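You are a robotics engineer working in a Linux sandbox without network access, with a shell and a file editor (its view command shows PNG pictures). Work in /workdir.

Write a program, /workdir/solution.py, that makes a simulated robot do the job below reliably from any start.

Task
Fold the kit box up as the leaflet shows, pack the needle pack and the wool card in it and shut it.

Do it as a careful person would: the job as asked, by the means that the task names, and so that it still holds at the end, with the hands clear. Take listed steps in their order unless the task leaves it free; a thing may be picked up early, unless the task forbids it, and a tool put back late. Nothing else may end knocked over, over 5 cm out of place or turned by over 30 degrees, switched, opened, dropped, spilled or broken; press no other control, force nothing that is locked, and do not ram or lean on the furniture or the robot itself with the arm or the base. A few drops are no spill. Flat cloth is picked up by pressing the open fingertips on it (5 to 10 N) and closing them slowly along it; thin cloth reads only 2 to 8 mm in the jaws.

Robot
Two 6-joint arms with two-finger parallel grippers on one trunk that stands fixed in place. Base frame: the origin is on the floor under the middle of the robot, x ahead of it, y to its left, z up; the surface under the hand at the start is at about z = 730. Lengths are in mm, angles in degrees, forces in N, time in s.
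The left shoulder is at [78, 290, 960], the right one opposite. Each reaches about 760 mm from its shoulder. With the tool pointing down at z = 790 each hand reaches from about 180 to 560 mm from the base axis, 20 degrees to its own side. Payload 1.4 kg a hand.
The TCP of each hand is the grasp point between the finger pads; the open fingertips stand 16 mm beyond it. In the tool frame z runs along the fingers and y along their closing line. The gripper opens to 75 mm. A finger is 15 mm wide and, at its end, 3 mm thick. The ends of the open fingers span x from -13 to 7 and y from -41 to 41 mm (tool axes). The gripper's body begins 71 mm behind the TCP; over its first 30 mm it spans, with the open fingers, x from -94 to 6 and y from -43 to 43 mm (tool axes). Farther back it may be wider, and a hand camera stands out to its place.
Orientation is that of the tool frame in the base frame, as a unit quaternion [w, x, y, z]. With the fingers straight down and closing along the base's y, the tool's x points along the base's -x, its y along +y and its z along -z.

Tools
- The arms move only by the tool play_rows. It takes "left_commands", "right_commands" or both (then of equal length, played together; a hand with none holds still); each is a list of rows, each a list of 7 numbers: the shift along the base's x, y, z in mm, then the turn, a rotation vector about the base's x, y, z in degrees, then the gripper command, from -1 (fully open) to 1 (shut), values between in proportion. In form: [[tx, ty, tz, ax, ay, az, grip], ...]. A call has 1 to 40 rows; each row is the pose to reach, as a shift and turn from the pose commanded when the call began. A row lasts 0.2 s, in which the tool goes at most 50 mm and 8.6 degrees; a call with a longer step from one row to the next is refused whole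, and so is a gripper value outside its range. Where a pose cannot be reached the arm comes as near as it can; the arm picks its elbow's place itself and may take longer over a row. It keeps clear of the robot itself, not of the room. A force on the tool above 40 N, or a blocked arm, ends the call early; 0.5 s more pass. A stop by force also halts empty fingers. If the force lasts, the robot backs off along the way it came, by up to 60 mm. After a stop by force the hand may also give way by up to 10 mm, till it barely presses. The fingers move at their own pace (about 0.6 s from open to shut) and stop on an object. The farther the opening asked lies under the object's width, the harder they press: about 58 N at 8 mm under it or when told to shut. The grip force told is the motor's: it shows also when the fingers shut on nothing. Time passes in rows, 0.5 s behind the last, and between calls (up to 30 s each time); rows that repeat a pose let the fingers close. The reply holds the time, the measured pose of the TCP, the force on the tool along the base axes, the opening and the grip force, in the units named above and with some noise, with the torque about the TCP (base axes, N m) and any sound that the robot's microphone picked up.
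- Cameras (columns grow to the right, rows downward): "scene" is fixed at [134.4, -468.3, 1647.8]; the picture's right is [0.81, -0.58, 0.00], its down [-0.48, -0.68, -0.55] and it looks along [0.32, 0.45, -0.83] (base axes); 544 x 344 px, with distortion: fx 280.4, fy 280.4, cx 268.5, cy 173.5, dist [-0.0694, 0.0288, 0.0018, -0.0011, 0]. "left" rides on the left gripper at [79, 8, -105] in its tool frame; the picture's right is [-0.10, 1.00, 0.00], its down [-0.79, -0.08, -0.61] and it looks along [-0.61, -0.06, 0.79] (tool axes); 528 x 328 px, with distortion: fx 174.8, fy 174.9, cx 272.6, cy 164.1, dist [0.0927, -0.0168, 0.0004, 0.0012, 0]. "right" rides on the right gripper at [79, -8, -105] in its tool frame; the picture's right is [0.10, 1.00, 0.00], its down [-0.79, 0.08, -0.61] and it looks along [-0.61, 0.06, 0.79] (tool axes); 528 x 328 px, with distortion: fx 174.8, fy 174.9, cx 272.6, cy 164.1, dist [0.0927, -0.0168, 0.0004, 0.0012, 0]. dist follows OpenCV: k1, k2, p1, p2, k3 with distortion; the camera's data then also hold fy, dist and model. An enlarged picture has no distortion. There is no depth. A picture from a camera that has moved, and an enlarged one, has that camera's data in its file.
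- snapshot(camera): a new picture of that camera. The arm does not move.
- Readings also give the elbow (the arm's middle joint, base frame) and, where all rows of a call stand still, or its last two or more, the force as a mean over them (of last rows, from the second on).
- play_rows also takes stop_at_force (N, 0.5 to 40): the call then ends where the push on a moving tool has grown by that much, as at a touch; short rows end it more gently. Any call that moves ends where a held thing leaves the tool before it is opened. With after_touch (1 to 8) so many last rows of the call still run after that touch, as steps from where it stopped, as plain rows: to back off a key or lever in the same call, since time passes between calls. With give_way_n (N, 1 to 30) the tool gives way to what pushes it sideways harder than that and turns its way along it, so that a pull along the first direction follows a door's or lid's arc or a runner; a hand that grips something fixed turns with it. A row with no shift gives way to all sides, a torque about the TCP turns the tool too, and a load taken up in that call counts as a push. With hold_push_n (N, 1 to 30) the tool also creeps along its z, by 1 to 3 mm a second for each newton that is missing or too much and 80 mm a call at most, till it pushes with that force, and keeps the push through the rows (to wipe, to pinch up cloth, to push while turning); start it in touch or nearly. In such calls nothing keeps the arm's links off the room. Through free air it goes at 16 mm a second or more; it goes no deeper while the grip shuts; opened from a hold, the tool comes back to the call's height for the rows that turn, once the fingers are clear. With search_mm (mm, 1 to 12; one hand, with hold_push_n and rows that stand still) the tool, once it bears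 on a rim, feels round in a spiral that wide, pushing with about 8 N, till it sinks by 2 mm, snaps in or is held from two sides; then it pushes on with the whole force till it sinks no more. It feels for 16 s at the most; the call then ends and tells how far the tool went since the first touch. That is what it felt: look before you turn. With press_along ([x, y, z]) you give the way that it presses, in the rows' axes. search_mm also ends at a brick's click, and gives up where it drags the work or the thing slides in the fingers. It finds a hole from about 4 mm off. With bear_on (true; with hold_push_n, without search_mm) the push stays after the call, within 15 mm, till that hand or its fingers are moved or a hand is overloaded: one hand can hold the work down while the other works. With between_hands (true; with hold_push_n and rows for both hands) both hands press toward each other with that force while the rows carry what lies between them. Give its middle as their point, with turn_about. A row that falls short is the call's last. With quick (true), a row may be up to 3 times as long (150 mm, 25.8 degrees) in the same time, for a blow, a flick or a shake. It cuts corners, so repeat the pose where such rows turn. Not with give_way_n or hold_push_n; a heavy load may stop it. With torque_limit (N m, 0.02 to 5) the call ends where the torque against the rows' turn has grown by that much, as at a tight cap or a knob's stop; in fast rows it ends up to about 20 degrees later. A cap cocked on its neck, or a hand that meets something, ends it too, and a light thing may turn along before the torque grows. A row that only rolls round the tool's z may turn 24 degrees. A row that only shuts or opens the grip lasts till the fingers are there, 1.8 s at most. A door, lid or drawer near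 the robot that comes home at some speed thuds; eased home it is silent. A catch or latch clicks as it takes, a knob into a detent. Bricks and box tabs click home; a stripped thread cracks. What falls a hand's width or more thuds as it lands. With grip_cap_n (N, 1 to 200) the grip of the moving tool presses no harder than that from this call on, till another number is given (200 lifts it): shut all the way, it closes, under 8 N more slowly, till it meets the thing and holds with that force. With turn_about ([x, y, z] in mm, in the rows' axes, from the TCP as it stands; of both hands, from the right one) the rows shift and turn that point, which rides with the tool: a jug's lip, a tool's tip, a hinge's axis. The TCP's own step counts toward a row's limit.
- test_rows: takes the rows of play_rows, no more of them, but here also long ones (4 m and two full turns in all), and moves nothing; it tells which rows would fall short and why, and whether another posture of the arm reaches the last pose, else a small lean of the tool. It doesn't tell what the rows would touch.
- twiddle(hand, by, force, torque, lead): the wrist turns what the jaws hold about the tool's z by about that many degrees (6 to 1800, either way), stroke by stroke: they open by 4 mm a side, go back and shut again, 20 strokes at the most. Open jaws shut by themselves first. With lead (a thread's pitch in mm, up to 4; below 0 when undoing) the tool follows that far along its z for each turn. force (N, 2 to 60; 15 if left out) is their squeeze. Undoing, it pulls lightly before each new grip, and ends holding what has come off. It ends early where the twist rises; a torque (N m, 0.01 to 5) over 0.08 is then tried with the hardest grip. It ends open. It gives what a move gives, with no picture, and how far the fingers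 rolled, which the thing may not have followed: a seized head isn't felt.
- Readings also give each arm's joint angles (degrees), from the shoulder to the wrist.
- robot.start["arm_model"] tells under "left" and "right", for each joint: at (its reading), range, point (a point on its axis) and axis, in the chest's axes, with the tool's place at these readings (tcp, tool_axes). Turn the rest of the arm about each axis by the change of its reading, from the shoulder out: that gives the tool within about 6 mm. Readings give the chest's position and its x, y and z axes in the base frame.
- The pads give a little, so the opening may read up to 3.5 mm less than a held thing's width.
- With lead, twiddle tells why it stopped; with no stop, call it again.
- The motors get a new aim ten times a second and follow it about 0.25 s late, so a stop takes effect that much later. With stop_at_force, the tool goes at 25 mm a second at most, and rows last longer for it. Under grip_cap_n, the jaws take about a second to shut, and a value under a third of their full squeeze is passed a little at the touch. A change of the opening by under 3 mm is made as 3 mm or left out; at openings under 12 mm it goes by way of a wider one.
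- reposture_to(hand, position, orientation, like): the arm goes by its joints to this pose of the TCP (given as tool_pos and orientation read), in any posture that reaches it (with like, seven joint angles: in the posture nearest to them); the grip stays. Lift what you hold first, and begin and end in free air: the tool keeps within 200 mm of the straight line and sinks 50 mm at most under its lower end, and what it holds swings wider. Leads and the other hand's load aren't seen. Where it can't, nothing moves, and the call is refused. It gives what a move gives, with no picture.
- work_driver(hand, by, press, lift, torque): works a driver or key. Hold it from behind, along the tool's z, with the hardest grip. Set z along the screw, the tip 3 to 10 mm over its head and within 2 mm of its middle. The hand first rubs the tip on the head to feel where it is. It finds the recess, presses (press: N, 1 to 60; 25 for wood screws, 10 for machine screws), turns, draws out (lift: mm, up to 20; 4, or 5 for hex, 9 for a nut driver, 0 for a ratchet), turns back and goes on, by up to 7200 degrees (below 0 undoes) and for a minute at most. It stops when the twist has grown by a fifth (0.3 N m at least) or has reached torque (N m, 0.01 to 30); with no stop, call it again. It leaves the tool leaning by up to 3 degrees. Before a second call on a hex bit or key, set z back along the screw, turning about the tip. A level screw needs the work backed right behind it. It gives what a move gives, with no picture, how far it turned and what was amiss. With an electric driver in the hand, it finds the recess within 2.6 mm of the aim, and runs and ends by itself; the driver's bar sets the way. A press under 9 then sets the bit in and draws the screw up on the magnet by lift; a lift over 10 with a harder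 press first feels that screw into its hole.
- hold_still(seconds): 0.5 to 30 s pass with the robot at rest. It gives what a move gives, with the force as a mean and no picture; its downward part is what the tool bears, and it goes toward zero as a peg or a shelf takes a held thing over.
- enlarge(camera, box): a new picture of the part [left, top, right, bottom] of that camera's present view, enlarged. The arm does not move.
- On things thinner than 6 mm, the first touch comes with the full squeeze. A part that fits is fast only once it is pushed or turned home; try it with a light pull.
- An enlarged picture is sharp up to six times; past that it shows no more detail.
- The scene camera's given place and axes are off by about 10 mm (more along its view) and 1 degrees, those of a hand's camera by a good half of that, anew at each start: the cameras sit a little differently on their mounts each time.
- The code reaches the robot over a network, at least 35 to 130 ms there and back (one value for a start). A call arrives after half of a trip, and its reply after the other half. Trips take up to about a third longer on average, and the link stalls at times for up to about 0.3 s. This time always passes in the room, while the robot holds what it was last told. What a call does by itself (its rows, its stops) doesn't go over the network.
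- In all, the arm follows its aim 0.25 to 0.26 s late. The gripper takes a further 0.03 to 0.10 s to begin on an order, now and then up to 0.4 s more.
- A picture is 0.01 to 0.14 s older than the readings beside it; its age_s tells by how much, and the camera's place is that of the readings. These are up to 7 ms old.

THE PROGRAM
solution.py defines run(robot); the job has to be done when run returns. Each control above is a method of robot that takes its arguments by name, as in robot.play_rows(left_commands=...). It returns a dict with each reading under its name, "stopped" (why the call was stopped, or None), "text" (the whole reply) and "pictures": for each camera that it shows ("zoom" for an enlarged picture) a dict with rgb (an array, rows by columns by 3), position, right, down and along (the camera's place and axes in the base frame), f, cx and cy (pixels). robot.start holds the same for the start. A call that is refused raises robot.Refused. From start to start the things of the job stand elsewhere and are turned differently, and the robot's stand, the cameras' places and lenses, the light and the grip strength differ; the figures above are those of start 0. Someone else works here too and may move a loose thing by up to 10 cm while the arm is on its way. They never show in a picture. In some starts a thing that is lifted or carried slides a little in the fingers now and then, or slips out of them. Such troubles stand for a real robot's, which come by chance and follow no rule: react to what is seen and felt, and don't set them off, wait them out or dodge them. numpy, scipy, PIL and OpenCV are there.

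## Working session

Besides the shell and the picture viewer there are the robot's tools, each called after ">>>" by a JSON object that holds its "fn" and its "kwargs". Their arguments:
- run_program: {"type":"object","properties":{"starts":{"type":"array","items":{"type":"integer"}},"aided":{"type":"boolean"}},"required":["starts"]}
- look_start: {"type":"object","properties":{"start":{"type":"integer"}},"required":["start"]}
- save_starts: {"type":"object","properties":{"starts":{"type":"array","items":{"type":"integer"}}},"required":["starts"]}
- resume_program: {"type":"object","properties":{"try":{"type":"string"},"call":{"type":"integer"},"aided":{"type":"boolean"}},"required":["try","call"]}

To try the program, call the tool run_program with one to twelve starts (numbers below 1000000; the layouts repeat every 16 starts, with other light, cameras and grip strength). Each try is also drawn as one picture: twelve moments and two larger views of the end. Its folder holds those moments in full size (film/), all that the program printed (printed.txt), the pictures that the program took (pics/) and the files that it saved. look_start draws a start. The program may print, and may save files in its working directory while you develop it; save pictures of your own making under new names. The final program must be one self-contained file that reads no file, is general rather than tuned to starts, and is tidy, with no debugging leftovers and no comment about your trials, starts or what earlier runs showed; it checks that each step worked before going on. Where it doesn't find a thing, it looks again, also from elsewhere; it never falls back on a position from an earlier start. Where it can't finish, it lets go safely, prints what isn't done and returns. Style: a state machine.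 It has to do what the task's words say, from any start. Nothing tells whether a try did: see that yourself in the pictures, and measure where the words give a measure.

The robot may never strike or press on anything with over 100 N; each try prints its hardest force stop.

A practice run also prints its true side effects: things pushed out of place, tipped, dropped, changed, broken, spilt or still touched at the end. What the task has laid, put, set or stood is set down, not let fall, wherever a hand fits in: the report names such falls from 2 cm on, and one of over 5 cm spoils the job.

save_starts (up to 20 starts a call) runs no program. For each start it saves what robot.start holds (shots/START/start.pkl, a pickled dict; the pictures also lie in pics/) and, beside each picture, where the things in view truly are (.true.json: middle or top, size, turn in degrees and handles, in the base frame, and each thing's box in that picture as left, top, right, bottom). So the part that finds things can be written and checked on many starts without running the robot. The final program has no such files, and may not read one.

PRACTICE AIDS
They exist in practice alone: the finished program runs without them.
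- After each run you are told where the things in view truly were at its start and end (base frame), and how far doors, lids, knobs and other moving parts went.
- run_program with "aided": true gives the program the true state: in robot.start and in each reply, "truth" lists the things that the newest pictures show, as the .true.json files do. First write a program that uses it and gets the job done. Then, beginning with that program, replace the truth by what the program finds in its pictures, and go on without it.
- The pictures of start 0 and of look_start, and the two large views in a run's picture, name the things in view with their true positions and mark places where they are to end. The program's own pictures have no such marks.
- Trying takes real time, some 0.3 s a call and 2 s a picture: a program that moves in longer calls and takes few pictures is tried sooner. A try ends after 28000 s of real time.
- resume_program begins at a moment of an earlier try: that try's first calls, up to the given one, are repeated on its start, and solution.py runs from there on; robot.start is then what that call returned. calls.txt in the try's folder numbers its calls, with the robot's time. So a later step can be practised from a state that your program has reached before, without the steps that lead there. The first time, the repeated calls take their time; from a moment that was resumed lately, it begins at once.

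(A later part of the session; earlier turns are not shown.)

```bash
cd /workdir; cat src/a_geom.py src/b_arm.py src/c_box.py
```

```text
"""Fold the kit box, pack the needle pack and the wool card in it, and shut it.

The hand cameras are first calibrated on the flat blank. From then on a hinged model of the box is laid into their
pictures after every fold, and a state machine picks the next step from the measured crease angles. The joints are
soft, so forces are exerted by commanding the arm beyond its aim by what the joints give.
"""
import copy
import re
from collections import Counter, namedtuple
from functools import cached_property
from itertools import product

import cv2
import numpy as np
from scipy.linalg import block_diag
from scipy.ndimage import map_coordinates
from scipy.optimize import least_squares
from scipy.spatial.distance import cdist
from scipy.spatial.transform import Rotation

X, Y, Z = np.eye(3)
TABLE = 730.0
HANDS = ("left", "right")


class Trouble(Exception):
    """A step cannot be done or has not worked."""


# ---------------------------------------------------------------- geometry

def vec(*values):
    return np.array(values, float)


def unit(v):
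    return np.asarray(v, float) / np.linalg.norm(v)


def turn(rotvec):
    """Rotation matrix of a rotation vector in degrees."""
    x, y, z = np.radians(rotvec)
    angle = np.sqrt(x * x + y * y + z * z)
    if angle < 1e-12:
        return np.eye(3)
    k = np.array([[0, -z, y], [z, 0, -x], [-y, x, 0]]) / angle
    return np.eye(3) + np.sin(angle) * k + (1 - np.cos(angle)) * k @ k


def rotvec(R):
    return np.degrees(Rotation.from_matrix(R).as_rotvec())


def tool_axes(along, camera_side):
    """Tool orientation with the fingers along one direction and the camera's side toward another."""
    z = unit(along)
    x = unit(camera_side - z * (camera_side @ z))
    return np.column_stack([x, np.cross(z, x), z])


def cosd(angle):
    return np.cos(np.radians(angle))


def sind(angle):
    return np.sin(np.radians(angle))


def asind(value):
    return np.degrees(np.arcsin(np.clip(value, -1, 1)))


def heading(angle):
    return vec(np.cos(np.radians(angle)), np.sin(np.radians(angle)), 0)


def bearing(v):
    return np.degrees(np.arctan2(v[1], v[0]))


def wrapped(angle):
    return (angle + 180) % 360 - 180


# ---------------------------------------------------------------- arm kinematics

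JOINT_RANGE = vec([-148, 173], [-88, 118], [2, 175], [-88, 88], [2, 178], [-118, 118])
UPPER_ARM, FOREARM, FOREARM_BEND, WRIST_LINK = 264.0, 252.24, 13.76, 73.5
WRIST_IN_TOOL = vec(-44, 0, -166.5)
STIFFNESS = vec(70, 68, 68, 9.6, 9.6, 9.6)          # N m per radian
FRICTION_LAG = vec(0.15, 0.65, 0.55, 0.4, 0.38, 0.35)  # degrees
BASE_PLAY = 0.13                                   # degrees, in the first joint


def other(hand):
    return HANDS[1 - HANDS.index(hand)]


def nearer_hand(place):
    return "left" if place[1] > 0 else "right"


def arm_foot(hand):
    return vec(60, 300 if hand == "left" else -300, 960)


def joint_room(q):
    return min(np.min(q - JOINT_RANGE[:, 0]), np.min(JOINT_RANGE[:, 1] - q))


def forward(hand, q):
    """Tool pose and the points shoulder, elbow, first and second wrist joint."""
    sign = -1 if hand == "left" else 1
    out = heading(sign * q[0])

    def link(angle):
        return out * np.sin(np.radians(angle)) + Z * np.cos(np.radians(angle))

    pitch = q[1] + q[2] + q[3]
    shoulder = arm_foot(hand) + 20 * out
    elbow = shoulder + UPPER_ARM * link(q[1])
    wrist = elbow + FOREARM * link(q[1] + q[2] - FOREARM_BEND)
    centre = wrist + WRIST_LINK * link(pitch)
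    axis = link(pitch - 90)
    R = np.column_stack([-axis, vec(-out[1], out[0], 0), link(pitch)])
    R = turn(axis * sign * (90 - q[4])) @ R @ turn(Z * sign * q[5])
    return centre - R @ WRIST_IN_TOOL, R, (shoulder, elbow, wrist, centre)


def inverse(hand, p, R):
    """Joint angles for a tool pose, and the room left to the nearest limit (degrees or mm)."""
    sign = -1 if hand == "left" else 1
    centre = p + R @ WRIST_IN_TOOL - arm_foot(hand)
    swing = bearing(centre)
    out = heading(swing)

    def link(angle):
        return out * np.sin(np.radians(angle)) + Z * np.cos(np.radians(angle))

    z = R[:, 2]
    pitch = np.degrees(np.arctan2(z @ out, z[2])) % 360
    wrist = centre - WRIST_LINK * link(pitch) - 20 * out
    reach = np.linalg.norm(wrist)
    bend = np.arccos(np.clip((reach ** 2 - UPPER_ARM ** 2 - FOREARM ** 2) / (2 * UPPER_ARM * FOREARM), -1, 1))
    q2 = np.degrees(np.arctan2(wrist @ out, wrist[2])
                    - np.arctan2(FOREARM * np.sin(bend), UPPER_ARM + FOREARM * np.cos(bend)))
    q3 = np.degrees(bend) + FOREARM_BEND
    axis = link(pitch - 90)
    side = np.degrees(np.arctan2(np.cross(link(pitch), z) @ axis, link(pitch) @ z))
    roll = (turn(axis * side) @ np.column_stack([-axis, vec(-out[1], out[0], 0), link(pitch)])).T @ R
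    q = vec(sign * swing, q2, q3, pitch - q2 - q3, 90 - sign * side,
            sign * np.degrees(np.arctan2(roll[1, 0], roll[0, 0])))
    return q, min(joint_room(q), UPPER_ARM + FOREARM - reach)


def give(hand, q, point, force):
    """How far the joints give (degrees) when a point of the tool exerts a force."""
    sign = -1 if hand == "left" else 1
    p, R, (shoulder, elbow, wrist, centre) = forward(hand, q)
    level = heading(sign * q[0] + 90)
    axes = vec(sign * Z, level, level, level, sign * np.cross(level, unit(centre - wrist)), sign * R[:, 2])
    levers = p + R @ point - vec(arm_foot(hand), shoulder, elbow, wrist, centre, centre)
    return np.degrees((axes * np.cross(levers, force)).sum(1) / 1000 / STIFFNESS)


HAND_CAMERA = vec(79, 0, -105)
FINGER_BALLS = vec((0, 2, 10, 7), (-10, 4, -12, 16), (-14, 10, -48, 22), (-50, 10, -48, 22), (-72, 3, -60, 24))
PALM_BALLS = vec((-18, 25, -86, 30), (-18, -25, -86, 30), (-70, 25, -86, 32), (-70, -25, -86, 32),
                 (-44, 0, -125, 38), (*HAND_CAMERA, 25), (40, 0, -100, 12))


def cover(p, R, points, width):
    """Balls (x, y, z, radius) that cover a hand and, with the last five, its wrist and forearm."""
    finger = FINGER_BALLS + (0, width / 2, 0, 0)
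    balls = np.vstack([finger, finger * (1, -1, 1, 1), PALM_BALLS])
    balls[:, :3] = p + balls[:, :3] @ R.T
    _, elbow, wrist, centre = points
    forearm = [(*(wrist + (elbow - wrist) * t), 50) for t in (0.3, 0.6, 1)]
    return np.vstack([balls, (*centre, 70), (*wrist, 68), *forearm])


def bulk(hand, aim):
    return cover(aim.tcp, aim.R, forward(hand, inverse(hand, aim.tcp, aim.R)[0])[2], aim.width)


def gap(one, two):
    return np.min(cdist(one[:, :3], two[:, :3]) - one[:, 3:] - two[:, 3])


def trunk_gap(hand, balls):
    """How far an arm keeps from the trunk's beam and from its own shoulder."""
    beam = np.hypot(np.maximum(balls[:, 0] - 165, 0), np.maximum(abs(balls[:, 2] - 815) - 27, 0))
    return min(np.min(beam - np.minimum(balls[:, 3], 48)), gap(balls[:-5], vec((*(arm_foot(hand) - 15 * Z), 68))))


def read_pose(reply, hand):
    w, x, y, z = reply[hand + "_orientation"]
    return vec(*reply[hand + "_tool_pos"]), Rotation.from_quat([x, y, z, w]).as_matrix()


# ---------------------------------------------------------------- motion

TIP = vec(0, 0, 16)
OPEN = 75.0
LAG_ALLOWED, LAG_PER_NEWTON = 44.0, 4.0


class Aim:
    """A true pose for one point of the tool, an opening, and a force to exert with that point."""

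    def __init__(self, place, R, width=None, point=TIP, force=(0, 0, 0)):
        self.place, self.R, self.width = np.asarray(place, float), R, width
        self.point, self.force = np.asarray(point, float), np.asarray(force, float)

    @property
    def tcp(self):
        return self.place - self.R @ self.point

    def but(self, shift=(0, 0, 0), **changes):
        new = Aim(**{**vars(self), **changes})
        new.place = new.place + shift
        return new

    def about(self, point):
        return self.but(place=self.tcp + self.R @ point, point=point)

    def steps_to(self, goal, stride, swing):
        start = self.about(goal.point)
        rotation = rotvec(goal.R @ start.R.T)
        count = int(np.ceil(max(np.linalg.norm(goal.place - start.place) / stride, np.linalg.norm(rotation) / swing,
                                np.linalg.norm(goal.force - start.force) / 5, 1e-6)))
        width = start.width if goal.width is None else goal.width
        return [Aim(start.place + (goal.place - start.place) * t, turn(rotation * t) @ start.R, width, goal.point,
                    start.force + (goal.force - start.force) * t) for t in np.arange(1, count + 1) / count]


class Arm:
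    """One arm: how its readings relate to the truth, and what it was last told."""

    def __init__(self, hand, reply):
        self.hand = hand
        self.errors = np.zeros(18)   # joint zeros, the foot's shift and turn, the camera's shift and turn
        self.command = read_pose(reply, hand)
        self.q = inverse(hand, *self.command)[0]
        self.play = 0.0
        self.drift = np.zeros(6)
        self.trim = np.zeros(6)
        self.unsure = False          # after a stop, the commanded pose is known only roughly
        self.read(reply)
        self.aim = Aim(*self.pose(), self.width, np.zeros(3))

    def read(self, reply):
        self.reading = read_pose(reply, self.hand)
        q = inverse(self.hand, *self.reading)[0]
        self.play = np.clip(self.play + (q[0] - self.q[0]) / BASE_PLAY, -1, 1)
        self.q, self.width = q, float(reply[self.hand + "_width"])

    def true_pose(self, q, play, errors):
        p, R, _ = forward(self.hand, q + errors[:6] - BASE_PLAY * play * np.eye(6)[0])
        foot, tilt = arm_foot(self.hand), turn(errors[9:12])
        return foot + errors[6:9] + tilt @ (p - foot), tilt @ R

    def pose(self):
        return self.true_pose(self.q, self.play, self.errors)

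    def place(self, point=TIP):
        p, R = self.pose()
        return p + R @ point

    def joints(self, aim):
        foot, tilt = arm_foot(self.hand), turn(self.errors[9:12])
        q, room = inverse(self.hand, foot + tilt.T @ (aim.tcp - foot - self.errors[6:9]), tilt.T @ aim.R)
        q = q - self.errors[:6]
        return q, min(room, joint_room(q))

    def room(self, aims):
        """How far these aims are from the limits of the joints and from the trunk, also as commanded."""
        least = np.inf
        for aim in aims:
            q, room = self.joints(aim)
            if room < 0:
                return room
            if aim.force.any():
                q = q + give(self.hand, q, aim.point, self.bearable(aim))
            least = min(least, room, joint_room(q), trunk_gap(self.hand, cover(*forward(self.hand, q), aim.width)))
        return least

    def aim_at(self, q, width):
        return Aim(*self.true_pose(q, 0, self.errors), width, np.zeros(3)).about(TIP)

    def reachable(self, aim):
        """The aim, or one near it that is within the limits of the joints and off the trunk."""
        for _ in range(12):
            q, room = self.joints(aim)
            if room < 3:
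                q[2] = max(q[2], FOREARM_BEND + 14)
                q = np.clip(q, JOINT_RANGE[:, 0] + 3, JOINT_RANGE[:, 1] - 3)
                aim = self.aim_at(q, aim.width)
            if trunk_gap(self.hand, cover(*forward(self.hand, q), aim.width)) > 16:
                break
            aim = aim.but(8 * X + 5 * Z)
        return aim

    def bearable(self, aim):
        """As much of an aim's force as the arm exerts before its lag makes it count as blocked."""
        q = self.joints(aim)[0]
        beyond = forward(self.hand, q + give(self.hand, q, aim.point, aim.force))[0] - forward(self.hand, q)[0]
        excess = np.linalg.norm(beyond) - LAG_PER_NEWTON * np.linalg.norm(aim.force)
        return aim.force * LAG_ALLOWED / max(LAG_ALLOWED, excess)

    def rest(self):
        """Take the measured pose as the aim."""
        self.aim = Aim(*self.pose(), self.aim.width, np.zeros(3))
        self.trim[:] = self.drift[:] = 0

    def regain(self):
        """In free air, tell the commanded pose from the reading."""
        self.command, self.unsure = forward(self.hand, self.q + FRICTION_LAG * self.drift)[:2], False

    def path(self, aims, stride=30, swing=6):
        steps = [self.aim]
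        for aim in aims:
            steps += steps[-1].steps_to(aim, stride, swing)
        return steps[1:]

    def order(self, aim):
        """The pose to command so that friction and the soft joints leave the tool at the aim."""
        q = self.joints(aim)[0]
        self.drift = np.clip(self.drift + (q - self.joints(self.aim)[0]) / 0.15, -1, 1)
        self.aim = aim
        lead = FRICTION_LAG * self.drift + self.trim
        lead[0] += BASE_PLAY * self.drift[0]
        if aim.force.any():
            lead += give(self.hand, q, aim.point, self.bearable(aim))
        return forward(self.hand, q + lead)[:2]

    def miss(self):
        p, R = self.pose()
        return self.aim.place - p - R @ self.aim.point, rotvec(self.aim.R @ R.T)

    def correct(self):
        lag = self.joints(self.aim)[0] - self.q
        lag[0] += BASE_PLAY * self.play
        off = abs(lag) > vec(0.07, 0.08, 0.1, 0.2, 0.2, 0.3)
        self.drift[off] = np.sign(lag[off])
        self.trim[off] = np.clip(self.trim + lag, -2.5, 2.5)[off]


class Body:
    """Both arms, moved along true poses."""

    def __init__(self, robot):
        self.robot = robot
        self.arms = {hand: Arm(hand, robot.start) for hand in HANDS}
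        self.carrying = []   # balls, in the tool frame, that cover what a hand carries
        self.clicks = 0

    def take(self, reply):
        self.clicks += sum(line.count("click") for line in reply["text"].splitlines() if line.startswith("heard"))
        for arm in self.arms.values():
            arm.read(reply)
        return reply

    def move(self, hand, *aims, **options):
        self.move_both({hand: aims}, **options)

    def move_both(self, aims, stride=30, swing=6, **options):
        paths = {hand: self.arms[hand].path(way, stride, swing) for hand, way in aims.items()}
        for hand, path in paths.items():
            if min(self.arms[hand].joints(aim)[1] for aim in path) < -2:
                raise Trouble(f"the {hand} hand cannot reach a pose that it needs")
        count = max(map(len, paths.values()))
        for first in range(0, count, 20):
            self.play({hand: [path[min(i, len(path) - 1)] for i in range(first, min(first + 20, count))]
                       for hand, path in paths.items()}, options)

    def play(self, paths, options):
        """One call of rows. Card that slips from between the jaws is no reason to stop."""
        arms = [self.arms[hand] for hand in paths]
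        poses, steps_done = [[arm.command for arm in arms]], []
        rows = {arm.hand + "_commands": [] for arm in arms}
        for index, aims in enumerate(zip(*paths.values())):
            goals = [arm.order(aim) for arm, aim in zip(arms, aims)]
            steps = [(p - p0, rotvec(R @ R0.T)) for (p0, R0), (p, R) in zip(poses[-1], goals)]
            parts = 1 + int(max(max(np.linalg.norm(d) / 48, np.linalg.norm(r) / 8.4) for d, r in steps))
            for t in np.arange(1, parts + 1) / parts:
                steps_done.append(index)
                for arm, (p0, R0), (d, r) in zip(arms, poses[-1], steps):
                    row = [*(p0 + d * t - arm.command[0]), *rotvec(turn(r * t) @ R0 @ arm.command[1].T),
                           np.clip(1 - 2 * arm.aim.width / OPEN, -1, 1)]
                    rows[arm.hand + "_commands"].append([float(v) for v in row])
            poses.append(goals)
        reply = self.take(self.robot.play_rows(**rows, **options))
        stopped, short = reply["stopped"], re.findall(r"short by ([\d.]+) mm", reply["text"])
        for arm, goal in zip(arms, poses[-1]):
            arm.command = goal
            arm.unsure |= bool(short)
        if stopped:
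            for arm in self.arms.values():
                arm.command, arm.unsure = arm.reading, True
            if "left the tool" in stopped and not self.carrying:
                row = re.search(r"row (\d+)", stopped)
                first = steps_done[min(int(row.group(1)), len(steps_done)) - 1] if row else -1
                rest = {hand: path[first:] for hand, path in paths.items()}
                count = len(rest[arms[0].hand])
                return self.play({hand: rest.get(hand, [arm.aim] * count) for hand, arm in self.arms.items()
                                  if hand in rest or arm.aim.force.any()}, options)
            for arm in self.arms.values():
                arm.rest()
            raise Trouble("the robot stopped a move")
        if max(map(float, short), default=0) > 20:
            raise Trouble("a move fell short")

    def settle(self, *hands, within=1.0):
        """Work off what the tool trails its aim by, in free air."""
        for _ in range(4):
            late = [self.arms[hand] for hand in hands
                    if any(np.linalg.norm(m) > within * k for m, k in zip(self.arms[hand].miss(), (1, 0.8)))]
            if not late:
                return
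            for arm in late:
                arm.correct()
            self.play({arm.hand: [arm.aim] for arm in late}, {})

    def grip(self, hand, width, cap=None):
        options = {} if cap is None else {"grip_cap_n": cap}
        self.move(hand, self.arms[hand].aim.but(width=width), **options)
        return self.arms[hand].width

    def wait(self, seconds):
        self.take(self.robot.hold_still(seconds=seconds))


# ---------------------------------------------------------------- the box

CARD = 3.0


def mirrored(outline):
    return [(-u, v) for u, v in outline[::-1]]


_SIDE = [(86.5, -73.4), (137.5, -73.4), (137.5, 73.4), (86.5, 73.4)]
_FRONT_EAR = [(89.8, -132.3), (126, -132.3), (135.7, -113), (135.7, -73.4), (89.8, -73.4)]
_BACK_EAR = [(90, 73.4), (136, 73.4), (136, 111.3), (125.7, 131), (90, 131)]
_WING = [(82, 133.5), (83.3, 133.5), (91.3, 135.4), (99.5, 141), (107.6, 150.4), (116.6, 163.8), (125.3, 180.3),
         (125.6, 246.6), (82, 263.4)]
_INNER = [(30, -182), (32, -184.9), (63.5, -184.9), (65, -182), (80.5, -182), (83.8, -134.5)]

# name: parent, a point on the crease, the way out from the crease, outline; all on the flat blank,
# with u across it and v toward the lid
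PANELS = {
    "floor": (None, (0, 76.5), (0, 1), [(-86.5, -76.5), (86.5, -76.5), (86.5, 76.5), (-86.5, 76.5)]),
    "left side": ("floor", (-86.5, 0), (-1, 0), mirrored(_SIDE)),
    "right side": ("floor", (86.5, 0), (1, 0), _SIDE),
    "left front ear": ("left side", (-113, -73.4), (0, -1), mirrored(_FRONT_EAR)),
    "right front ear": ("right side", (113, -73.4), (0, -1), _FRONT_EAR),
    "left back ear": ("left side", (-113, 73.4), (0, 1), mirrored(_BACK_EAR)),
    "right back ear": ("right side", (113, 73.4), (0, 1), _BACK_EAR),
    "front wall": ("floor", (0, -76.5), (0, -1), [(-88.2, -127.5), (88.2, -127.5), (88.2, -76.5), (-88.2, -76.5)]),
    "wall top": ("front wall", (0, -127.5), (0, -1),
                 [(-84.2, -134.5), (84.2, -134.5), (84.2, -127.5), (-84.2, -127.5)]),
    "inner wall": ("wall top", (0, -134.5), (0, -1), _INNER + mirrored(_INNER)),
    "back wall": ("floor", (0, 76.5), (0, 1), [(-86.5, 76.5), (86.5, 76.5), (86.5, 127.5), (-86.5, 127.5)]),
    "lid": ("back wall", (0, 127.5), (0, 1), [(-83.3, 127.5), (83.3, 127.5), (83.3, 270.5), (-83.3, 270.5)]),
    "left lid wing": ("lid", (-82, 213), (-1, 0), mirrored(_WING)),
    "right lid wing": ("lid", (82, 213), (1, 0), _WING),
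    "lid flap": ("lid", (0, 270.5), (0, 1), [(-77.4, 270.5), (77.4, 270.5), (66, 312.5), (-66, 312.5)]),
}
CREASES = list(PANELS)[1:]
FRONT = ["front wall", "wall top", "inner wall"]
LOCKED = {"front wall": 90, "wall top": 84, "inner wall": 96}
TRAY = {**LOCKED, "left side": 89, "right side": 89, "left front ear": 90, "right front ear": 90}
SHUT = {"back wall": 88, "lid": 93, "lid flap": 86}
GAPING = {"back wall": 45, "lid": 40, "lid flap": 74}


def _rim():
    """Points round every panel: panel number, place, and the outward normal, on the flat blank."""
    rows = []
    for index, (_, _, _, outline) in enumerate(PANELS.values()):
        corners = vec(*outline)
        sense = np.sign(cv2.contourArea(corners.astype("f4"), True))
        for a, b in zip(corners, np.roll(corners, -1, 0)):
            count, (du, dv) = int(np.linalg.norm(b - a) / 5) + 1, unit(b - a) * sense
            rows += [(index, *(a + (b - a) * i / count), 0, dv * (i > 0), -du * (i > 0), 0) for i in range(count)]
    rows = vec(*rows)
    return rows[:, 0].astype(int), rows[:, 1:4], rows[:, 4:]


def _faces():
    """Points across every panel: panel number and place on the flat blank."""
    rows = vec(*[(index, u, v, 0) for index, (_, _, _, outline) in enumerate(PANELS.values())
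                 for u in range(-132, 133, 12) for v in range(-180, 313, 12)
                 if cv2.pointPolygonTest(np.float32(outline), (u, v), False) > 0])
    return rows[:, 0].astype(int), rows[:, 1:]


RIM_PANEL, RIM, RIM_NORMAL = _rim()
FACE_PANEL, FACE = _faces()


def springback(peak):
    """The angle at which a crease comes to rest after it was bent to a peak."""
    return max(0.0, 0.62 * (peak - 12))


class Crease:
    """A crease in space: a point on it, the way its flap would lie unfolded, and its parent's inner normal."""

    def __init__(self, point, out, up, length, angle):
        self.point, self.out, self.up, self.length, self.angle = point, out, up, length, angle

    def radial(self, angle):
        return self.out * cosd(angle) + self.up * sind(angle)

    def normal(self, angle):
        return self.up * cosd(angle) - self.out * sind(angle)

    def at(self, angle, radius):
        return self.point + radius * self.radial(angle)

    def face(self, angle, radius):
        """A point on the outer face of the flap."""
        return self.at(angle, radius) - CARD / 2 * self.normal(angle)


class Box:
    """Where the blank lies and how far each crease is folded.

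    Among the angles, "tipped" runs from 0, with the floor on the table, to 1, with the back wall and the lid on it.
    """

    def __init__(self, x, y, yaw, angles=None):
        self.x, self.y, self.yaw = x, y, yaw
        self.angles = dict(angles or dict.fromkeys([*CREASES, "tipped"], 0.0))

    def but(self, angles):
        return Box(self.x, self.y, self.yaw, {**self.angles, **angles})

    @property
    def back(self):
        return heading(self.yaw + 90)

    @property
    def away(self):
        return heading(self.yaw) * np.sign(cosd(self.yaw))

    def pair(self, part):
        """The names of the two panels of a kind, the one farther from the robot first."""
        return [f"{side} {part}" for side in (("right", "left") if cosd(self.yaw) > 0 else ("left", "right"))]

    def toward(self, goal, share):
        return Box(self.x + (goal.x - self.x) * share, self.y + (goal.y - self.y) * share,
                   self.yaw + wrapped(goal.yaw - self.yaw) * share,
                   {name: angle + (goal.angles[name] - angle) * share for name, angle in self.angles.items()})

    def place(self, away, back, up=0.0):
        """A point counted from the floor's middle: away from the robot, toward the lid, and up from the table."""
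        return vec(self.x, self.y, TABLE + up) + away * self.away + back * self.back

    @cached_property
    def frames(self):
        """For each panel the turn and shift that take flat blank points (u, v, 0) into the base frame."""
        frames = {None: (turn(Z * self.yaw), vec(self.x, self.y, TABLE + CARD / 2))}
        angles = {**self.angles, "floor": -self.angles["tipped"] * self.angles["back wall"]}
        for name, (parent, point, (du, dv), _) in PANELS.items():
            R, t = frames[parent]
            fold, pivot = turn(vec(dv, -du, 0) * angles[name]), vec(*point, 0)
            frames[name] = R @ fold, t + R @ (pivot - fold @ pivot)
        return {name: frames[name] for name in PANELS}

    def placed(self, panels, points):
        R, t = (np.array(part)[panels] for part in zip(*self.frames.values()))
        return np.einsum("nij,nj->ni", R, points) + t

    @cached_property
    def rim(self):
        """The rim points in space, their outward normals, and the normals of their panels."""
        points = self.placed(RIM_PANEL, RIM)
        return points, self.placed(RIM_PANEL, RIM + RIM_NORMAL) - points, self.placed(RIM_PANEL, RIM + Z) - points

    @cached_property
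    def cloud(self):
        """Points all over the card."""
        return np.vstack([self.rim[0], self.placed(FACE_PANEL, FACE)])

    @cached_property
    def airspace(self):
        """The points that a hand must pass over: a box that lies on its lid may rock back at a touch."""
        return np.vstack([self.cloud, self.but({"tipped": 0}).cloud]) if self.angles["tipped"] else self.cloud

    @cached_property
    def standing(self):
        """The points of the card that stand above the table."""
        return self.cloud[self.cloud[:, 2] > TABLE + 12]

    def middle(self, name):
        return self.rim[0][RIM_PANEL == list(PANELS).index(name)].mean(0)

    def crease(self, name, shift=(0, 0, 0)):
        parent, point, out, outline = PANELS[name]
        R, t = self.frames[parent]
        length = 47.5 if name == "inner wall" else max((vec(*corner) - point) @ out for corner in outline)
        return Crease(t + R @ vec(*point, 0) + shift, R @ vec(*out, 0), R[:, 2], length, self.angles[name])

    def flap(self, name, shift=(0, 0, 0)):
        """A level crease, with its flap's angle counted from the table."""
        crease, out = self.crease(name, shift), turn(Z * self.yaw) @ vec(*PANELS[name][2], 0)
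        radial = crease.radial(crease.angle)
        slope = (np.degrees(np.arctan2(radial[2], radial @ out)) + 30) % 360 - 30
        return Crease(crease.point, out, Z, crease.length, slope)
```

```bash
cd /workdir; cat src/f_fold.py
```

```text
# ---------------------------------------------------------------- handling the card

def astride(crease, roll, tilt, camera_side):
    """The tool with its jaws across a crease, leant out over the flap by roll and along the crease by tilt."""
    along = np.cross(Z, crease.out)
    return turn(along * roll) @ leaning(along * np.sign(along @ camera_side), tilt)


class Stroke:
    """One finger stands on the card inside a crease; the other takes the flap's edge and rolls it over.

    A low flap only comes up part of the way. A high one is then squeezed on to the peak angle.
    """

    def __init__(self, flap, side, tilt, roll, peak, widest, load):
        length, start = flap.length, max(flap.angle, 0)
        low = start < 18
        self.flap, self.side, self.tilt, self.load, self.cap = flap, side, tilt, load, 15 if low else 13
        self.foot = min(length, (64 if start < 25 else 61) - length * cosd(max(0, start - 3)), 10 + start, widest)
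        self.roll = roll = min(roll, asind((length - 9) / self.foot))
        first, squeeze, self.way = -3 if low else 0, 14 if low else 9, []
        for angle in np.linspace(first, roll, int((roll - first) / 7) + 2):
            rise = min(length, length * sind(start) + self.foot * sind(angle))
            span = np.sqrt(length ** 2 - rise ** 2) + self.foot * cosd(angle) + 1.5
            self.way.append(self.stand(angle, span).but(width=span - squeeze))
        self.opened = self.stand(first, min(OPEN, self.way[0].width + squeeze + 13))
        bearing_on = [self.opened]
        if low:
            self.opened, self.way[0] = (aim.about(aim.point * (1, 0, 1)) for aim in (self.opened, self.way[0]))
            touching = self.way[0].but(width=self.way[0].width + squeeze)
            bearing_on = [self.opened.but(force=-load / 2 * Z), touching.but(force=-load / 2 * Z), touching]
        self.landing = [[self.opened.but(-3 * Z, force=(0, 0, 0)), self.opened.but(force=-load / 3 * Z)],
                        *[[aim] for aim in bearing_on]]
        self.released = self.stand(roll, OPEN)
        self.clear = self.stand(min(roll, 25), OPEN).but(55 * Z, force=(0, 0, 0))
        self.peak, self.closing = roll + asind(rise / length), []
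        if rise > length * sind(55):
            self.peak = min(peak, roll + 94 + asind((self.foot * cosd(roll) - 2.4) / length))
            last = (self.foot * sind(self.peak) + 1.5 + 3 * sind(roll) * cosd(self.peak)) / sind(self.peak - roll)
            self.closing = [self.stand(roll, width) for width in np.linspace(self.way[-1].width, last, 3)[1:]]

    def stand(self, roll, width):
        R, inward = astride(self.flap, -roll, self.tilt, self.side), -self.flap.out
        return Aim(self.flap.point + self.foot * inward + (CARD / 2 + 3 * sind(max(roll, 0))) * Z, R, width,
                   fingertip(R, inward, width, self.tilt), -self.load * Z)


def sweeping(flap, R, angle, moment):
    """The back of the shut fingers on a standing flap: on its edge till it is upright, and then on its face."""
    point, radius = fingertip(R, -flap.out, 7), flap.length - 11
    if angle < 90:
        point, radius = fingertip(R, -flap.out, 10) - 11 * Z, flap.length
    return Aim(flap.face(angle, radius), R, 0, point, moment / radius * flap.normal(angle))


def along_flap(flap, side, slope, tilt, depth):
    """The shut fingers on a flap of this slope, so deep from its edge."""
    return Aim(flap.at(slope, flap.length - depth), astride(flap, 90 - slope, tilt, side), 0)


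def lid_way(box, goal, depth, push, pull):
    """Holding the flap of the lid, take the back wall from one angle to another. The pull keeps the lid straight."""
    way = []
    for stage in (box.toward(goal, share) for share in np.linspace(0, 1, 9)[1:]):
        flap, lid = stage.flap("lid flap", -15 * stage.away), stage.flap("lid")
        aim = along_flap(flap, -stage.away, np.clip(flap.angle, 58, 90), 15, depth)
        way.append(aim.but(force=push * lid.normal(lid.angle) + pull * lid.radial(lid.angle)))
    return way


def side_grip(box, facing, lean):
    """The shut fingers on the near side of the tray, leant toward its front."""
    side, back = box.crease(box.pair("side")[1]), box.frames["floor"][0][:, 1]
    along = back * sind(lean) - side.radial(side.angle) * cosd(lean)
    return Aim(side.at(side.angle, 30), tool_axes(along, facing * back), 0)


def pull_way(box, shift, depth, slope):
    """Holding the inner wall, draw the front wall up against the ears."""
    way, start = [], box.angles["front wall"]
    for t in np.linspace(0, 1, 13)[1:]:
        angle = start + (90 - start) * t
        folded = box.but({"front wall": angle})
        inner, wall = folded.flap("inner wall", shift), folded.flap("front wall")
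        R = astride(inner, (90 - slope) * (1 - t) - 10 * t, 0, -box.away)
        way.append(Aim(inner.point, R, 0, TIP + (inner.length - depth) * Z,
                       (0.5 + 4.3 * t) * wall.normal(angle) - 3.5 * (1 - t) * wall.radial(angle)))
    return way


def carry_way(box, shift):
    """With one open finger, bring the front wall upright and the inner wall over the ears."""
    rest, top, inner = (box.angles[name] for name in FRONT)
    way = []
    for wall, more_top, more_inner, push in ((rest, 0, 0, 0), (65, 3, 2, 1), (78, 8, 4, 2), (88, 15, 8, 2.5),
                                             (88, 25, 15, 3), (88, 41, 25, 3.5), (88, 90, 90, 4)):
        angles = wall, min(top + more_top, 92), min(inner + more_inner, max(inner, 50))
        flap = box.but(dict(zip(FRONT, angles))).flap("inner wall", shift)
        R = astride(flap, 40, 0, -box.away)
        way.append(Aim(flap.face(flap.angle, 28), R, 46, fingertip(R, box.back, 48), push * flap.normal(flap.angle)))
    return way


def lid_push(box, back_wall, lid, push=0.0, pull=0.0):
    """The shut fingertips on the outside of the lid, at these angles of the back wall and of the lid."""
    flap = box.but({"back wall": back_wall, "lid": lid}).flap("lid")
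    R = astride(flap, max(114 - flap.angle, 15), 0, -box.away)
    return Aim(flap.face(flap.angle, 65), R, 0, fingertip(R, -flap.out, 5),
               push * flap.normal(flap.angle) + pull * flap.radial(flap.angle))


def cup(box, lean, depth=None, out=0.0, force=(0, 0, 0), width=13):
    """The jaws astride the top of the front wall, so that the inner finger is a ramp for the lid's flap."""
    R, depth = leaning(-box.away, lean, -box.back), depth or width * sind(lean)
    return Aim(box.place(0, -78 - out, 54 - depth), R, width, fingertip(R, -box.back, width), force)


class Folder(Mover):
    """The handgrips that fold the box. Each leaves in the model the angles that it should have made."""

    stopped_strokes = 0   # in a row

    @property
    def lid_hand(self):
        return nearer_hand(self.box.back)

    @property
    def front_hand(self):
        return other(self.lid_hand)

    def press(self, hand, aim, force, yielding=False):
        """Come down on the card and bear on it."""
        self.travel(hand, aim.but(8 * Z), yielding)
        self.settle(hand, within=2)
        self.move(hand, aim.but(-3 * Z), aim.but(force=-force * Z), stride=6)

    def hold(self, hand, places, work, force):
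        """Hold the box down at one of these places, as far as may be from the other hand's work."""
        arm, busy, options = self.arms[hand], np.vstack([bulk(other(hand), aim) for aim in work]), []
        for place, side, lean in product(places, range(-90, 91, 30), (0, 15, 30, 42)):
            R = leaning(heading(bearing(arm_foot(hand) - place) + side), lean)
            aim = Aim(place, R, 0, fingertip(R, X, 0, lean))
            loaded = aim.but(force=-force * Z)
            room = arm.room([loaded, aim.but(80 * Z)])
            if room > 3:
                walls = self.box.standing[self.box.standing[:, 2] > place[2] + 6]
                free = min(gap(bulk(hand, aim), busy), 60) + 3 * min(clearance(hand, aim, walls), 8)
                options.append((free + 0.3 * min(room, 30) - 0.1 * lean - 3 * arm.bearable(loaded)[2], aim))
        self.press(hand, best(options, "hold the box down"), force, yielding=True)

    def work(self, hand, *aims, stride=10, swing=6, **options):
        """Move one hand while the other, which holds the box down, takes up its push."""
        hold, path = self.arms[other(hand)].aim, self.arms[hand].path(aims, stride, swing)
        counter = [hold.but(force=(*-0.7 * aim.force[:2], hold.force[2])) for aim in path]
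        self.move_both({hand: path, other(hand): counter}, stride=50, swing=9, **options)

    def slide(self, goal, load=14):
        """Bear on the card with both hands, and slide it to another place. The fingers slip by about a tenth."""
        stages, ways = [self.box.toward(goal, share) for share in np.linspace(0, 1.12, 5)], {}
        front = (-30, 0, 25) if self.box.angles["front wall"] > 10 else (-130, -90, -50, -10)
        for hand, spots in ((self.front_hand, front), (self.lid_hand, (230, 195, 160))):
            options = []
            for spot, across, side, lean in product(spots, (0, -35), range(-90, 91, 30), (0, 15, 30)):
                places = [box.place(across, spot, CARD) for box in stages]
                R = leaning(heading(bearing(arm_foot(hand) - places[2]) + side), lean)
                way = [Aim(place, R, 0, fingertip(R, X, 0, lean)) for place in places]
                room = self.arms[hand].room([aim.but(lift * Z) for aim in way[::2] for lift in (-20, 60)])
                if room > 3:
                    free = min(clearance(hand, aim, box.standing) for aim, box in zip(way[::2], stages[::2]))
                    apart = [gap(bulk(hand, a), bulk(other(hand), b)) for a, b in zip(way, ways.get(other(hand), ()))]
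                    options.append((min(room, 25) + 3 * min(free, 8) + min([50, *apart]) + 0.1 * abs(spot - 80)
                                    + 0.2 * across - 0.05 * abs(side) - 0.1 * lean, way))
            ways[hand] = best(options, "slide the box")
        for hand, way in ways.items():
            self.press(hand, way[0], load)
        pull = {hand: 0.3 * load * unit(way[-1].place - way[0].place + 1e-3 * X) for hand, way in ways.items()}
        self.move_both({hand: [aim.but(force=pull[hand] - load * Z) for aim in way[1:]] for hand, way in ways.items()},
                       stride=10)
        for _ in range(4):
            lags = {hand: (way[-1].place - self.arms[hand].place(way[-1].point)) * (1, 1, 0)
                    for hand, way in ways.items()}
            if all(lags[hand] @ unit(pull[hand]) < 4 for hand in HANDS):
                break
            for hand, lag in lags.items():
                pull[hand] += lag / max(8, np.linalg.norm(lag) / 1.2)
            self.move_both({hand: [way[-1].but(force=pull[hand] - load * Z)] for hand, way in ways.items()})
        for arm in self.arms.values():
            arm.rest()
        self.move_both({hand: [arm.aim, arm.aim.but(20 * Z)] for hand, arm in self.arms.items()})
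        self.box = goal

    def plan_stroke(self, name, hands, spots, peak, widest):
        """The hand and the stroke that fold a crease farthest within the arms' limits; lighter after a stopped one."""
        options, press = [], 23 - 2.5 * (self.stopped_strokes % 3)
        for spot in spots:
            flap = self.box.but({"lid": 0}).flap(name, spot)
            along = np.cross(Z, flap.out)
            others = self.box.standing[np.linalg.norm(np.cross(self.box.standing - flap.point, along), axis=1) > 83]
            rolls = (45, 39, 33, 28) if flap.angle >= 27 else (33, 28)
            for hand, facing, tilt, roll in product(hands, (1, -1), (0, 15, 28), rolls):
                arm, stroke = self.arms[hand], Stroke(flap, facing * along, tilt, roll, peak, widest, press)
                loaded = [stroke.opened, stroke.way[len(stroke.way) // 2], stroke.way[-1], stroke.released]
                free = [stroke.opened.but(55 * Z, force=(0, 0, 0)), stroke.clear]
                if stroke.closing and stroke.roll > peak - 95:
                    continue
                if min(arm.joints(aim)[1] for aim in loaded + free) > 0:
                    room, load = arm.room(loaded + free), min(-arm.bearable(aim)[2] for aim in loaded)
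                    free_way = min(clearance(hand, aim, others) for aim in (stroke.opened, stroke.released))
                    options.append((8 * min(room, 4) + 0.1 * min(room, 20) + stroke.roll + 0.5 * stroke.peak
                                    - 0.2 * tilt + 2 * load + 2 * min(free_way, 5), (hand, stroke)))
        return best(options, f"fold the {name}")

    def roll_over(self, hand, stroke):
        """The loaded part of a stroke: from just above the card till the jaws are open again."""
        for aims in stroke.landing:
            self.move(hand, *aims, stride=9, grip_cap_n=stroke.cap)
        for first in range(-1, len(stroke.way), 2):
            self.move(hand, *stroke.way[max(first, 0):first + 2], swing=2.5, grip_cap_n=stroke.cap)
        for aim in stroke.closing:
            self.move(hand, aim, swing=8, grip_cap_n=24)
        self.wait(3 if stroke.closing else 1)
        for load in (0.55 * stroke.load, 2):
            self.move(hand, stroke.released.but(force=-load * Z))

    def stroke(self, name, hands, spots, peak, widest=np.inf):
        """Fold a level crease by one stroke, and measure it."""
        hand, stroke = self.plan_stroke(name, hands, spots, peak, widest)
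        self.park(other(hand))
        self.approach(hand, stroke.opened.but(6 * Z, force=(0, 0, 0)), within=1.2)
        self.stopped_strokes += 1
        try:
            self.roll_over(hand, stroke)
        finally:
            self.move(hand, stroke.released.but(8 * Z, force=(0, 0, 0)))
            self.move(hand, stroke.clear)
        self.stopped_strokes, before = 0, self.box.angles[name]
        self.box = self.box.but({name: max(before, springback(stroke.peak))})
        self.look(hand, [name], guesses=[{name: before}] if stroke.closing else [])

    def sweep_side(self, name, force):
        """Turn a half raised side over onto the floor and press it there, so that it springs back upright."""
        box, options = self.box, []
        for hand, along, facing, tilt in product(HANDS, (-25, 0, 25), (1, -1), (0, 12, 24)):
            arm, flap = self.arms[hand], box.flap(name, along * box.back)
            R = astride(flap, 0, tilt, facing * box.back)
            way = [sweeping(flap, R, angle, min(4 * (angle - flap.angle), 35 + 1.65 * angle))
                   for angle in np.linspace(flap.angle, 140, 14)]
            before = way[0].but(14 * flap.out)
            pressed = sweeping(flap, R, 148, 0).but(force=-force * (Z + 0.22 * flap.out))
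            if min(arm.joints(aim)[1] for aim in (before.but(50 * Z), pressed)) > 3:
                score = min(arm.room([before, *way[::4], pressed]), 12) - 3 * arm.bearable(pressed)[2] - 0.3 * tilt
                options.append((score + 0.05 * along * (1 if hand == self.lid_hand else -1),
                                (hand, flap, before, way, pressed)))
        hand, flap, before, way, pressed = best(options, f"fold the {name}")
        self.travel(hand, self.above(hand, before))
        self.hold(other(hand), [box.place(0, -150 if hand == self.lid_hand else 160, CARD)], way[::4], 12)
        self.approach(hand, before)
        for part in (way[:5], way[5:10], way[10:], [pressed]):
            self.move(hand, *part, stride=10)
        self.wait(4)
        self.box = box.but({name: 90, **{ear: -22 for ear in CREASES if PANELS[ear][0] == name}})
        back = [sweeping(flap, before.R, angle, 3 * (angle - 88)) for angle in (140, 125, 110, 95, 88)]
        self.move(hand, *back, back[-1].but(14 * flap.out), stride=15)
        self.lift(hand, 40)
        self.lift(other(hand), 40)
        return hand

    def ear_way(self, hand, name, peak):
        """The poses that take an ear from above and turn it in, with the camera on the side that suits the arm."""
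        side, start = PANELS[name][0], self.box.angles[name]
        box = self.box.but({side: np.clip(self.box.angles[side], 80, 89)})
        crease, axis = box.crease(name), box.crease(side).radial(box.angles[side])
        options = []
        for ahead, (facing, radius) in product(range(0, 61, 10), ((-1, 43), (1, 47))):
            way = [Aim(crease.at(angle, radius) + 6 * axis, tool_axes(-axis, facing * crease.radial(angle)), 0)
                   for angle in np.linspace(start + ahead, peak, 16)]
            aside = max(0, crease.length * sind(ahead) - 22)
            way.insert(0, way[0].but(-aside * crease.normal(start + ahead), width=min(40 + ahead, OPEN)))
            options.append((min(self.arms[hand].room(way), 4), way))
        return best(options, f"fold the {name}")

    def fold_ear(self, hand, name, peak):
        way = self.ear_way(hand, name, peak)
        self.approach(hand, way[0].but(-28 * way[0].R[:, 2]))
        self.move(hand, way[0], stride=14)
        self.move(hand, way[1].but(width=12))
        if self.grip(hand, 0, cap=30) > 1:
            self.move(hand, *way[1:], swing=8)
            self.wait(5)
            turned = [np.linalg.norm(rotvec(aim.R @ way[-1].R.T)) for aim in way]
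            self.move(hand, *[aim for aim, angle in zip(way[:0:-1], turned[:0:-1]) if angle < 68], swing=8)
            self.box = self.box.but({name: springback(peak)})
        self.let_go(hand, 20, 35)

    def take_flap(self, hand, flap, slope, tilt, *holding):
        """Take a lifted flap by its faces while the other hand holds the box. Gives how deep the jaws hold it, or 0."""
        arm, side = self.arms[hand], -self.box.away
        edge, along = flap.face(flap.angle, flap.length), flap.radial(slope)
        spare = 7 if edge[2] < TABLE + 35 else 12
        overlap = min(max(20 - flap.length + (edge - flap.point) @ along, 15),
                      (edge[2] - TABLE - 10 * cosd(slope)) / sind(slope))
        width = overlap * np.tan(np.radians(slope - flap.angle)) + 2 * spare + 7
        first = along_flap(flap, side, slope, tilt, 0).but(
            place=edge - overlap * along + (width / 2 - spare) * flap.normal(slope), width=width)
        before = first.but((overlap + 8) * along)
        self.travel(hand, self.above(hand, before))
        self.hold(other(hand), *holding)
        self.approach(hand, before)
        self.move(hand, first, stride=12)
        self.settle(hand, within=4)
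        if self.grip(hand, 0, cap=20) <= 1:
            return 0
        depth = overlap
        if arm.width < 5:
            depth = np.clip(flap.length - (arm.place()[2] - flap.point[2]) / sind(slope), overlap - 4, overlap + 12)
        self.move(hand, along_flap(flap, side, slope, tilt, depth), stride=10, grip_cap_n=40)
        self.grip(hand, 0, cap=200)
        return depth

    def pull_front(self, hand):
        """Take the lifted inner wall, and with it bend the front wall up."""
        box, shift = self.box, -20 * self.box.away
        flap, places = box.flap("inner wall", shift), [box.place(x, 45, CARD) for x in (-15, 0, 15)]
        slope = min(flap.angle + 30, 90)
        depth = self.take_flap(hand, flap, slope, 0, places, pull_way(box, shift, 20, slope), 15)
        if depth:
            way = pull_way(box, shift, depth, slope)
            for part in (way[:4], way[4:8], way[8:]):
                self.move(hand, *part, stride=12)
            self.wait(4)
            self.move(hand, *[aim.but(force=aim.force * k) for aim, k in zip(way[10:5:-1], (0.7, 0.5, 0.3, 0.1, 0))])
            self.box = box.but({"front wall": 49, "inner wall": 26})
        self.let_go(hand, 36)
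        self.lift(other(hand), 70)

    def bend_wall_top(self, hand):
        """Clamp the inner wall and the wall top together, and bend the crease below them.

        A clamp that has caught the front wall too is dragged along by it, and is then set again less deep.
        """
        box, arm = self.box, self.arms[hand]
        wall, slope = box.flap("front wall", -5 * box.away), box.angles["front wall"] + box.angles["wall top"]
        slope += 0.87 * box.angles["inner wall"]
        angles = np.linspace(slope, wall.angle + 81, 4)[1:]

        def clamp(angle, short, width=0, down=0):
            R = astride(wall, 90 - angle, 15, -box.away)
            return Aim(wall.at(wall.angle, wall.length), R, width, TIP + short * Z, -down * Z)

        def bends(short):
            for angle in angles:
                self.move(hand, clamp(angle, short, down=4))
                if -arm.miss()[0] @ box.back > 13:
                    return False
            return True

        before = clamp(slope, 0, 28).but(66 * wall.radial(slope))
        self.travel(hand, self.above(hand, before))
        self.hold(other(hand), [box.place(0, 170, CARD)], [clamp(angle, 0) for angle in angles], 15)
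        self.approach(hand, before)
        for short in (0, 2.5, 5, 7.5):
            self.move(hand, clamp(slope, short, 28), stride=15)
            self.settle(hand, within=1.2)
            if self.grip(hand, 0, cap=40) < 1:
                break
            if bends(short):
                self.wait(2)
                self.move(hand, clamp(wall.angle + 51, short, down=1))
                self.box = box.but({"front wall": wall.angle - 7, "wall top": 41, "inner wall": 16})
                break
            self.move(hand, clamp(slope + 10, short))
            self.grip(hand, 28)
        self.let_go(hand, 26, 65)
        self.lift(other(hand), 40)

    def lock_front(self, hand):
        """Carry the inner wall over the ears, squeeze it against the front wall, and drag it down till its tabs click.

        Where the tabs stick short of their slots, the jaws take it again lower down; where they stay out, higher up.
        """
        box, shift = self.box, -20 * self.box.away
        wall = box.flap("front wall", shift)

        def squeeze(height, width, lean=0, push=0.0, down=0.0):
            R = astride(wall, lean, 0, -box.away)
            return Aim(wall.face(90, height - CARD / 2), R, width, fingertip(R, -box.back, width),
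                       push * box.back - down * Z)

        way, steps = [squeeze(20, 40)], [(20, 17, 0, 1, 0)]
        if wall.angle < 78:
            way = carry_way(box, shift)
            steps = [(32, 50, 28, 4.5, 1.5), (30, 47, 15, 4.5, 1.8), (24, 43, 4, 4, 2.5), (17, 37, 0, 3, 3.5),
                     (12, 29, 0, 2, 4), (11, 20, 0, 2, 3)]
        before = way[0].but(-15 * box.back)
        self.travel(hand, self.above(hand, before))
        self.hold(other(hand), [box.place(x, 50, CARD) for x in (-15, 0, 15)], [*way, squeeze(12, 20)], 16)
        self.approach(hand, before)
        for aim in way:
            self.work(hand, aim)
        for _ in range(4):
            for step in steps:
                self.work(hand, squeeze(*step), grip_cap_n=25)
            self.work(hand, squeeze(steps[-1][0], 10, push=1, down=1).but(width=0), grip_cap_n=200)
            self.wait(1)
            for cap in (200, 5):
                self.work(hand, squeeze(7, 10, push=1, down=9).but(width=0), grip_cap_n=cap)
            self.wait(1)
            self.work(hand, squeeze(11, 10, push=1).but(width=0))
            if self.clicks >= 2:
                break
            steps = [(14, 34, 0, 2.5, 0), (7, 34, 0, 2.5, 2.5), (7, 22, 0, 2, 2.5)]
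            if self.arms[hand].width < 11.5:
                steps = [(10, 17, 0, 1, 0), (25, 17, 0, 1, 0)]
        self.work(hand, squeeze(11, 10).but(width=30), grip_cap_n=200)
        self.box = box.but(LOCKED)
        self.let_go(hand, 30, 65)
        self.lift(other(hand), 70)

    def press_wall_top(self, hand, across):
        """Push the tabs of the inner wall home in their slots."""
        self.box = self.box.but(LOCKED)
        self.press(hand, Aim(self.box.place(across, -70, 56), leaning(-self.box.back, 0), 0), 27)
        self.wait(1)
        self.lift(hand)

    def raise_lid(self, hand):
        """Take the lid by its lifted flap, and with it bend the back wall upright."""
        box, upright = self.box, self.box.but({"back wall": 91, "lid": 9})
        flap, places = box.flap("lid flap", -15 * box.away), [box.place(x, -10, CARD) for x in (-15, 0, 15)]
        depth = self.take_flap(hand, flap, max(flap.angle, 58), 15, places, lid_way(box, upright, 20, 0, 0), 12)
        if depth:
            self.move(hand, *lid_way(box, upright, depth, 1.2, 4), stride=20)
            self.wait(4)
            self.box = box.but({"back wall": 42, "lid flap": box.angles["lid flap"] - 12})
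            self.move(hand, *lid_way(upright, self.box, depth, 0, 2), stride=20)
        self.let_go(hand, 36)
        self.lift(other(hand), 70)

    def lead(self, goal):
        """Take the locked tray by its near side, and draw it along, or rock it onto its lid or back."""
        sag = 0 if self.box.angles["tipped"] else 0.1
        eased, options = goal.but({"tipped": (1 - sag) * goal.angles["tipped"]}), []
        for hand, facing, lean in product(HANDS, (1, -1), (0, 15, 30)):
            way = [side_grip(self.box.toward(eased, share), facing, lean) for share in np.linspace(0, 1, 5)]
            before, after = (aim.but(-40 * aim.R[:, 2], width=30) for aim in (way[0], way[-1]))
            room = self.arms[hand].room([before, *way, after])
            if room > 3:
                options.append((min(room, 25) - 0.1 * lean, (hand, before, way)))
        hand, before, way = best(options, "take the tray by its side")
        self.park(other(hand))
        self.approach(hand, before, within=3)
        self.move(hand, way[0].but(width=30), stride=14)
        if self.grip(hand, 0, cap=25) > 1:
            self.move(hand, *[aim.but(force=-Z) for aim in way[1:]], stride=12, swing=4)
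            self.box = goal
        self.let_go(hand, 30, 40)

    def shut_lid(self, hand):
        """Push the lid over while the other hand holds the front wall and leads the flap in behind it."""
        box, guide = self.box, other(hand)
        rest, lid = box.angles["back wall"] + 4, box.angles["lid"]
        first = lid_push(box, rest, lid)

        def step(aim, lean, down):
            counter = 1.2 * box.back - down * Z - 0.8 * aim.force * (1, 1, 0)
            self.move_both({hand: [aim], guide: [cup(box, lean, force=counter)]}, stride=12)

        self.travel(hand, first.but(30 * box.back - 70 * first.R[:, 2]))
        self.move(hand, first.but(30 * box.back))
        self.travel(guide, cup(box, 42, 5.7, 12))
        self.settle(guide, hand, within=1.2)
        self.move(guide, cup(box, 42, 5.7, -2.5), stride=8, grip_cap_n=200)
        self.move(guide, cup(box, 42, 10, -2))
        self.move(guide, cup(box, 42, force=1.2 * box.back - 10 * Z))
        self.move(hand, first)
        for wall, angle, push, pull, lean, down in (
                (62, 3, 0.7, 0, 42, 10), (88, 12, 1.9, 0, 42, 10), (90, 25, 2, 0.6, 42, 10), (90, 38, 2, 1.1, 42, 10),
                (90, 50, 2.2, 1.2, 42, 7), (90, 62, 2.6, 1.2, 42, 7), (90, 63, 3.5, 1, 32, 5), (90, 66, 7, 1, 20, 4),
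                (90, 72, 13, 0, 20, 3), (90, 78, 13, -1, 23, 2), (90, 82, 11, -1, 28, 2), (90, 84, 6, -1, 47, 0)):
            step(lid_push(box, max(wall, rest), max(angle, lid), push, pull), lean, down)
        ramp = self.arms[guide].aim
        self.move(guide, ramp.but(-35 * ramp.R[:, 2], force=(0, 0, 0)))
        self.move(hand, lid_push(box, 90, 89, 6))
        self.wait(2)
        self.box = box.but(SHUT)
        self.lift(hand, 50)

    def press_lid(self, hand):
        self.approach(hand, lid_push(self.box, self.box.angles["back wall"], self.box.angles["lid"] - 8))
        self.move(hand, lid_push(self.box, 90, 89, 10))
        self.wait(2)
        self.box = self.box.but(SHUT)
        self.lift(hand, 50)
```

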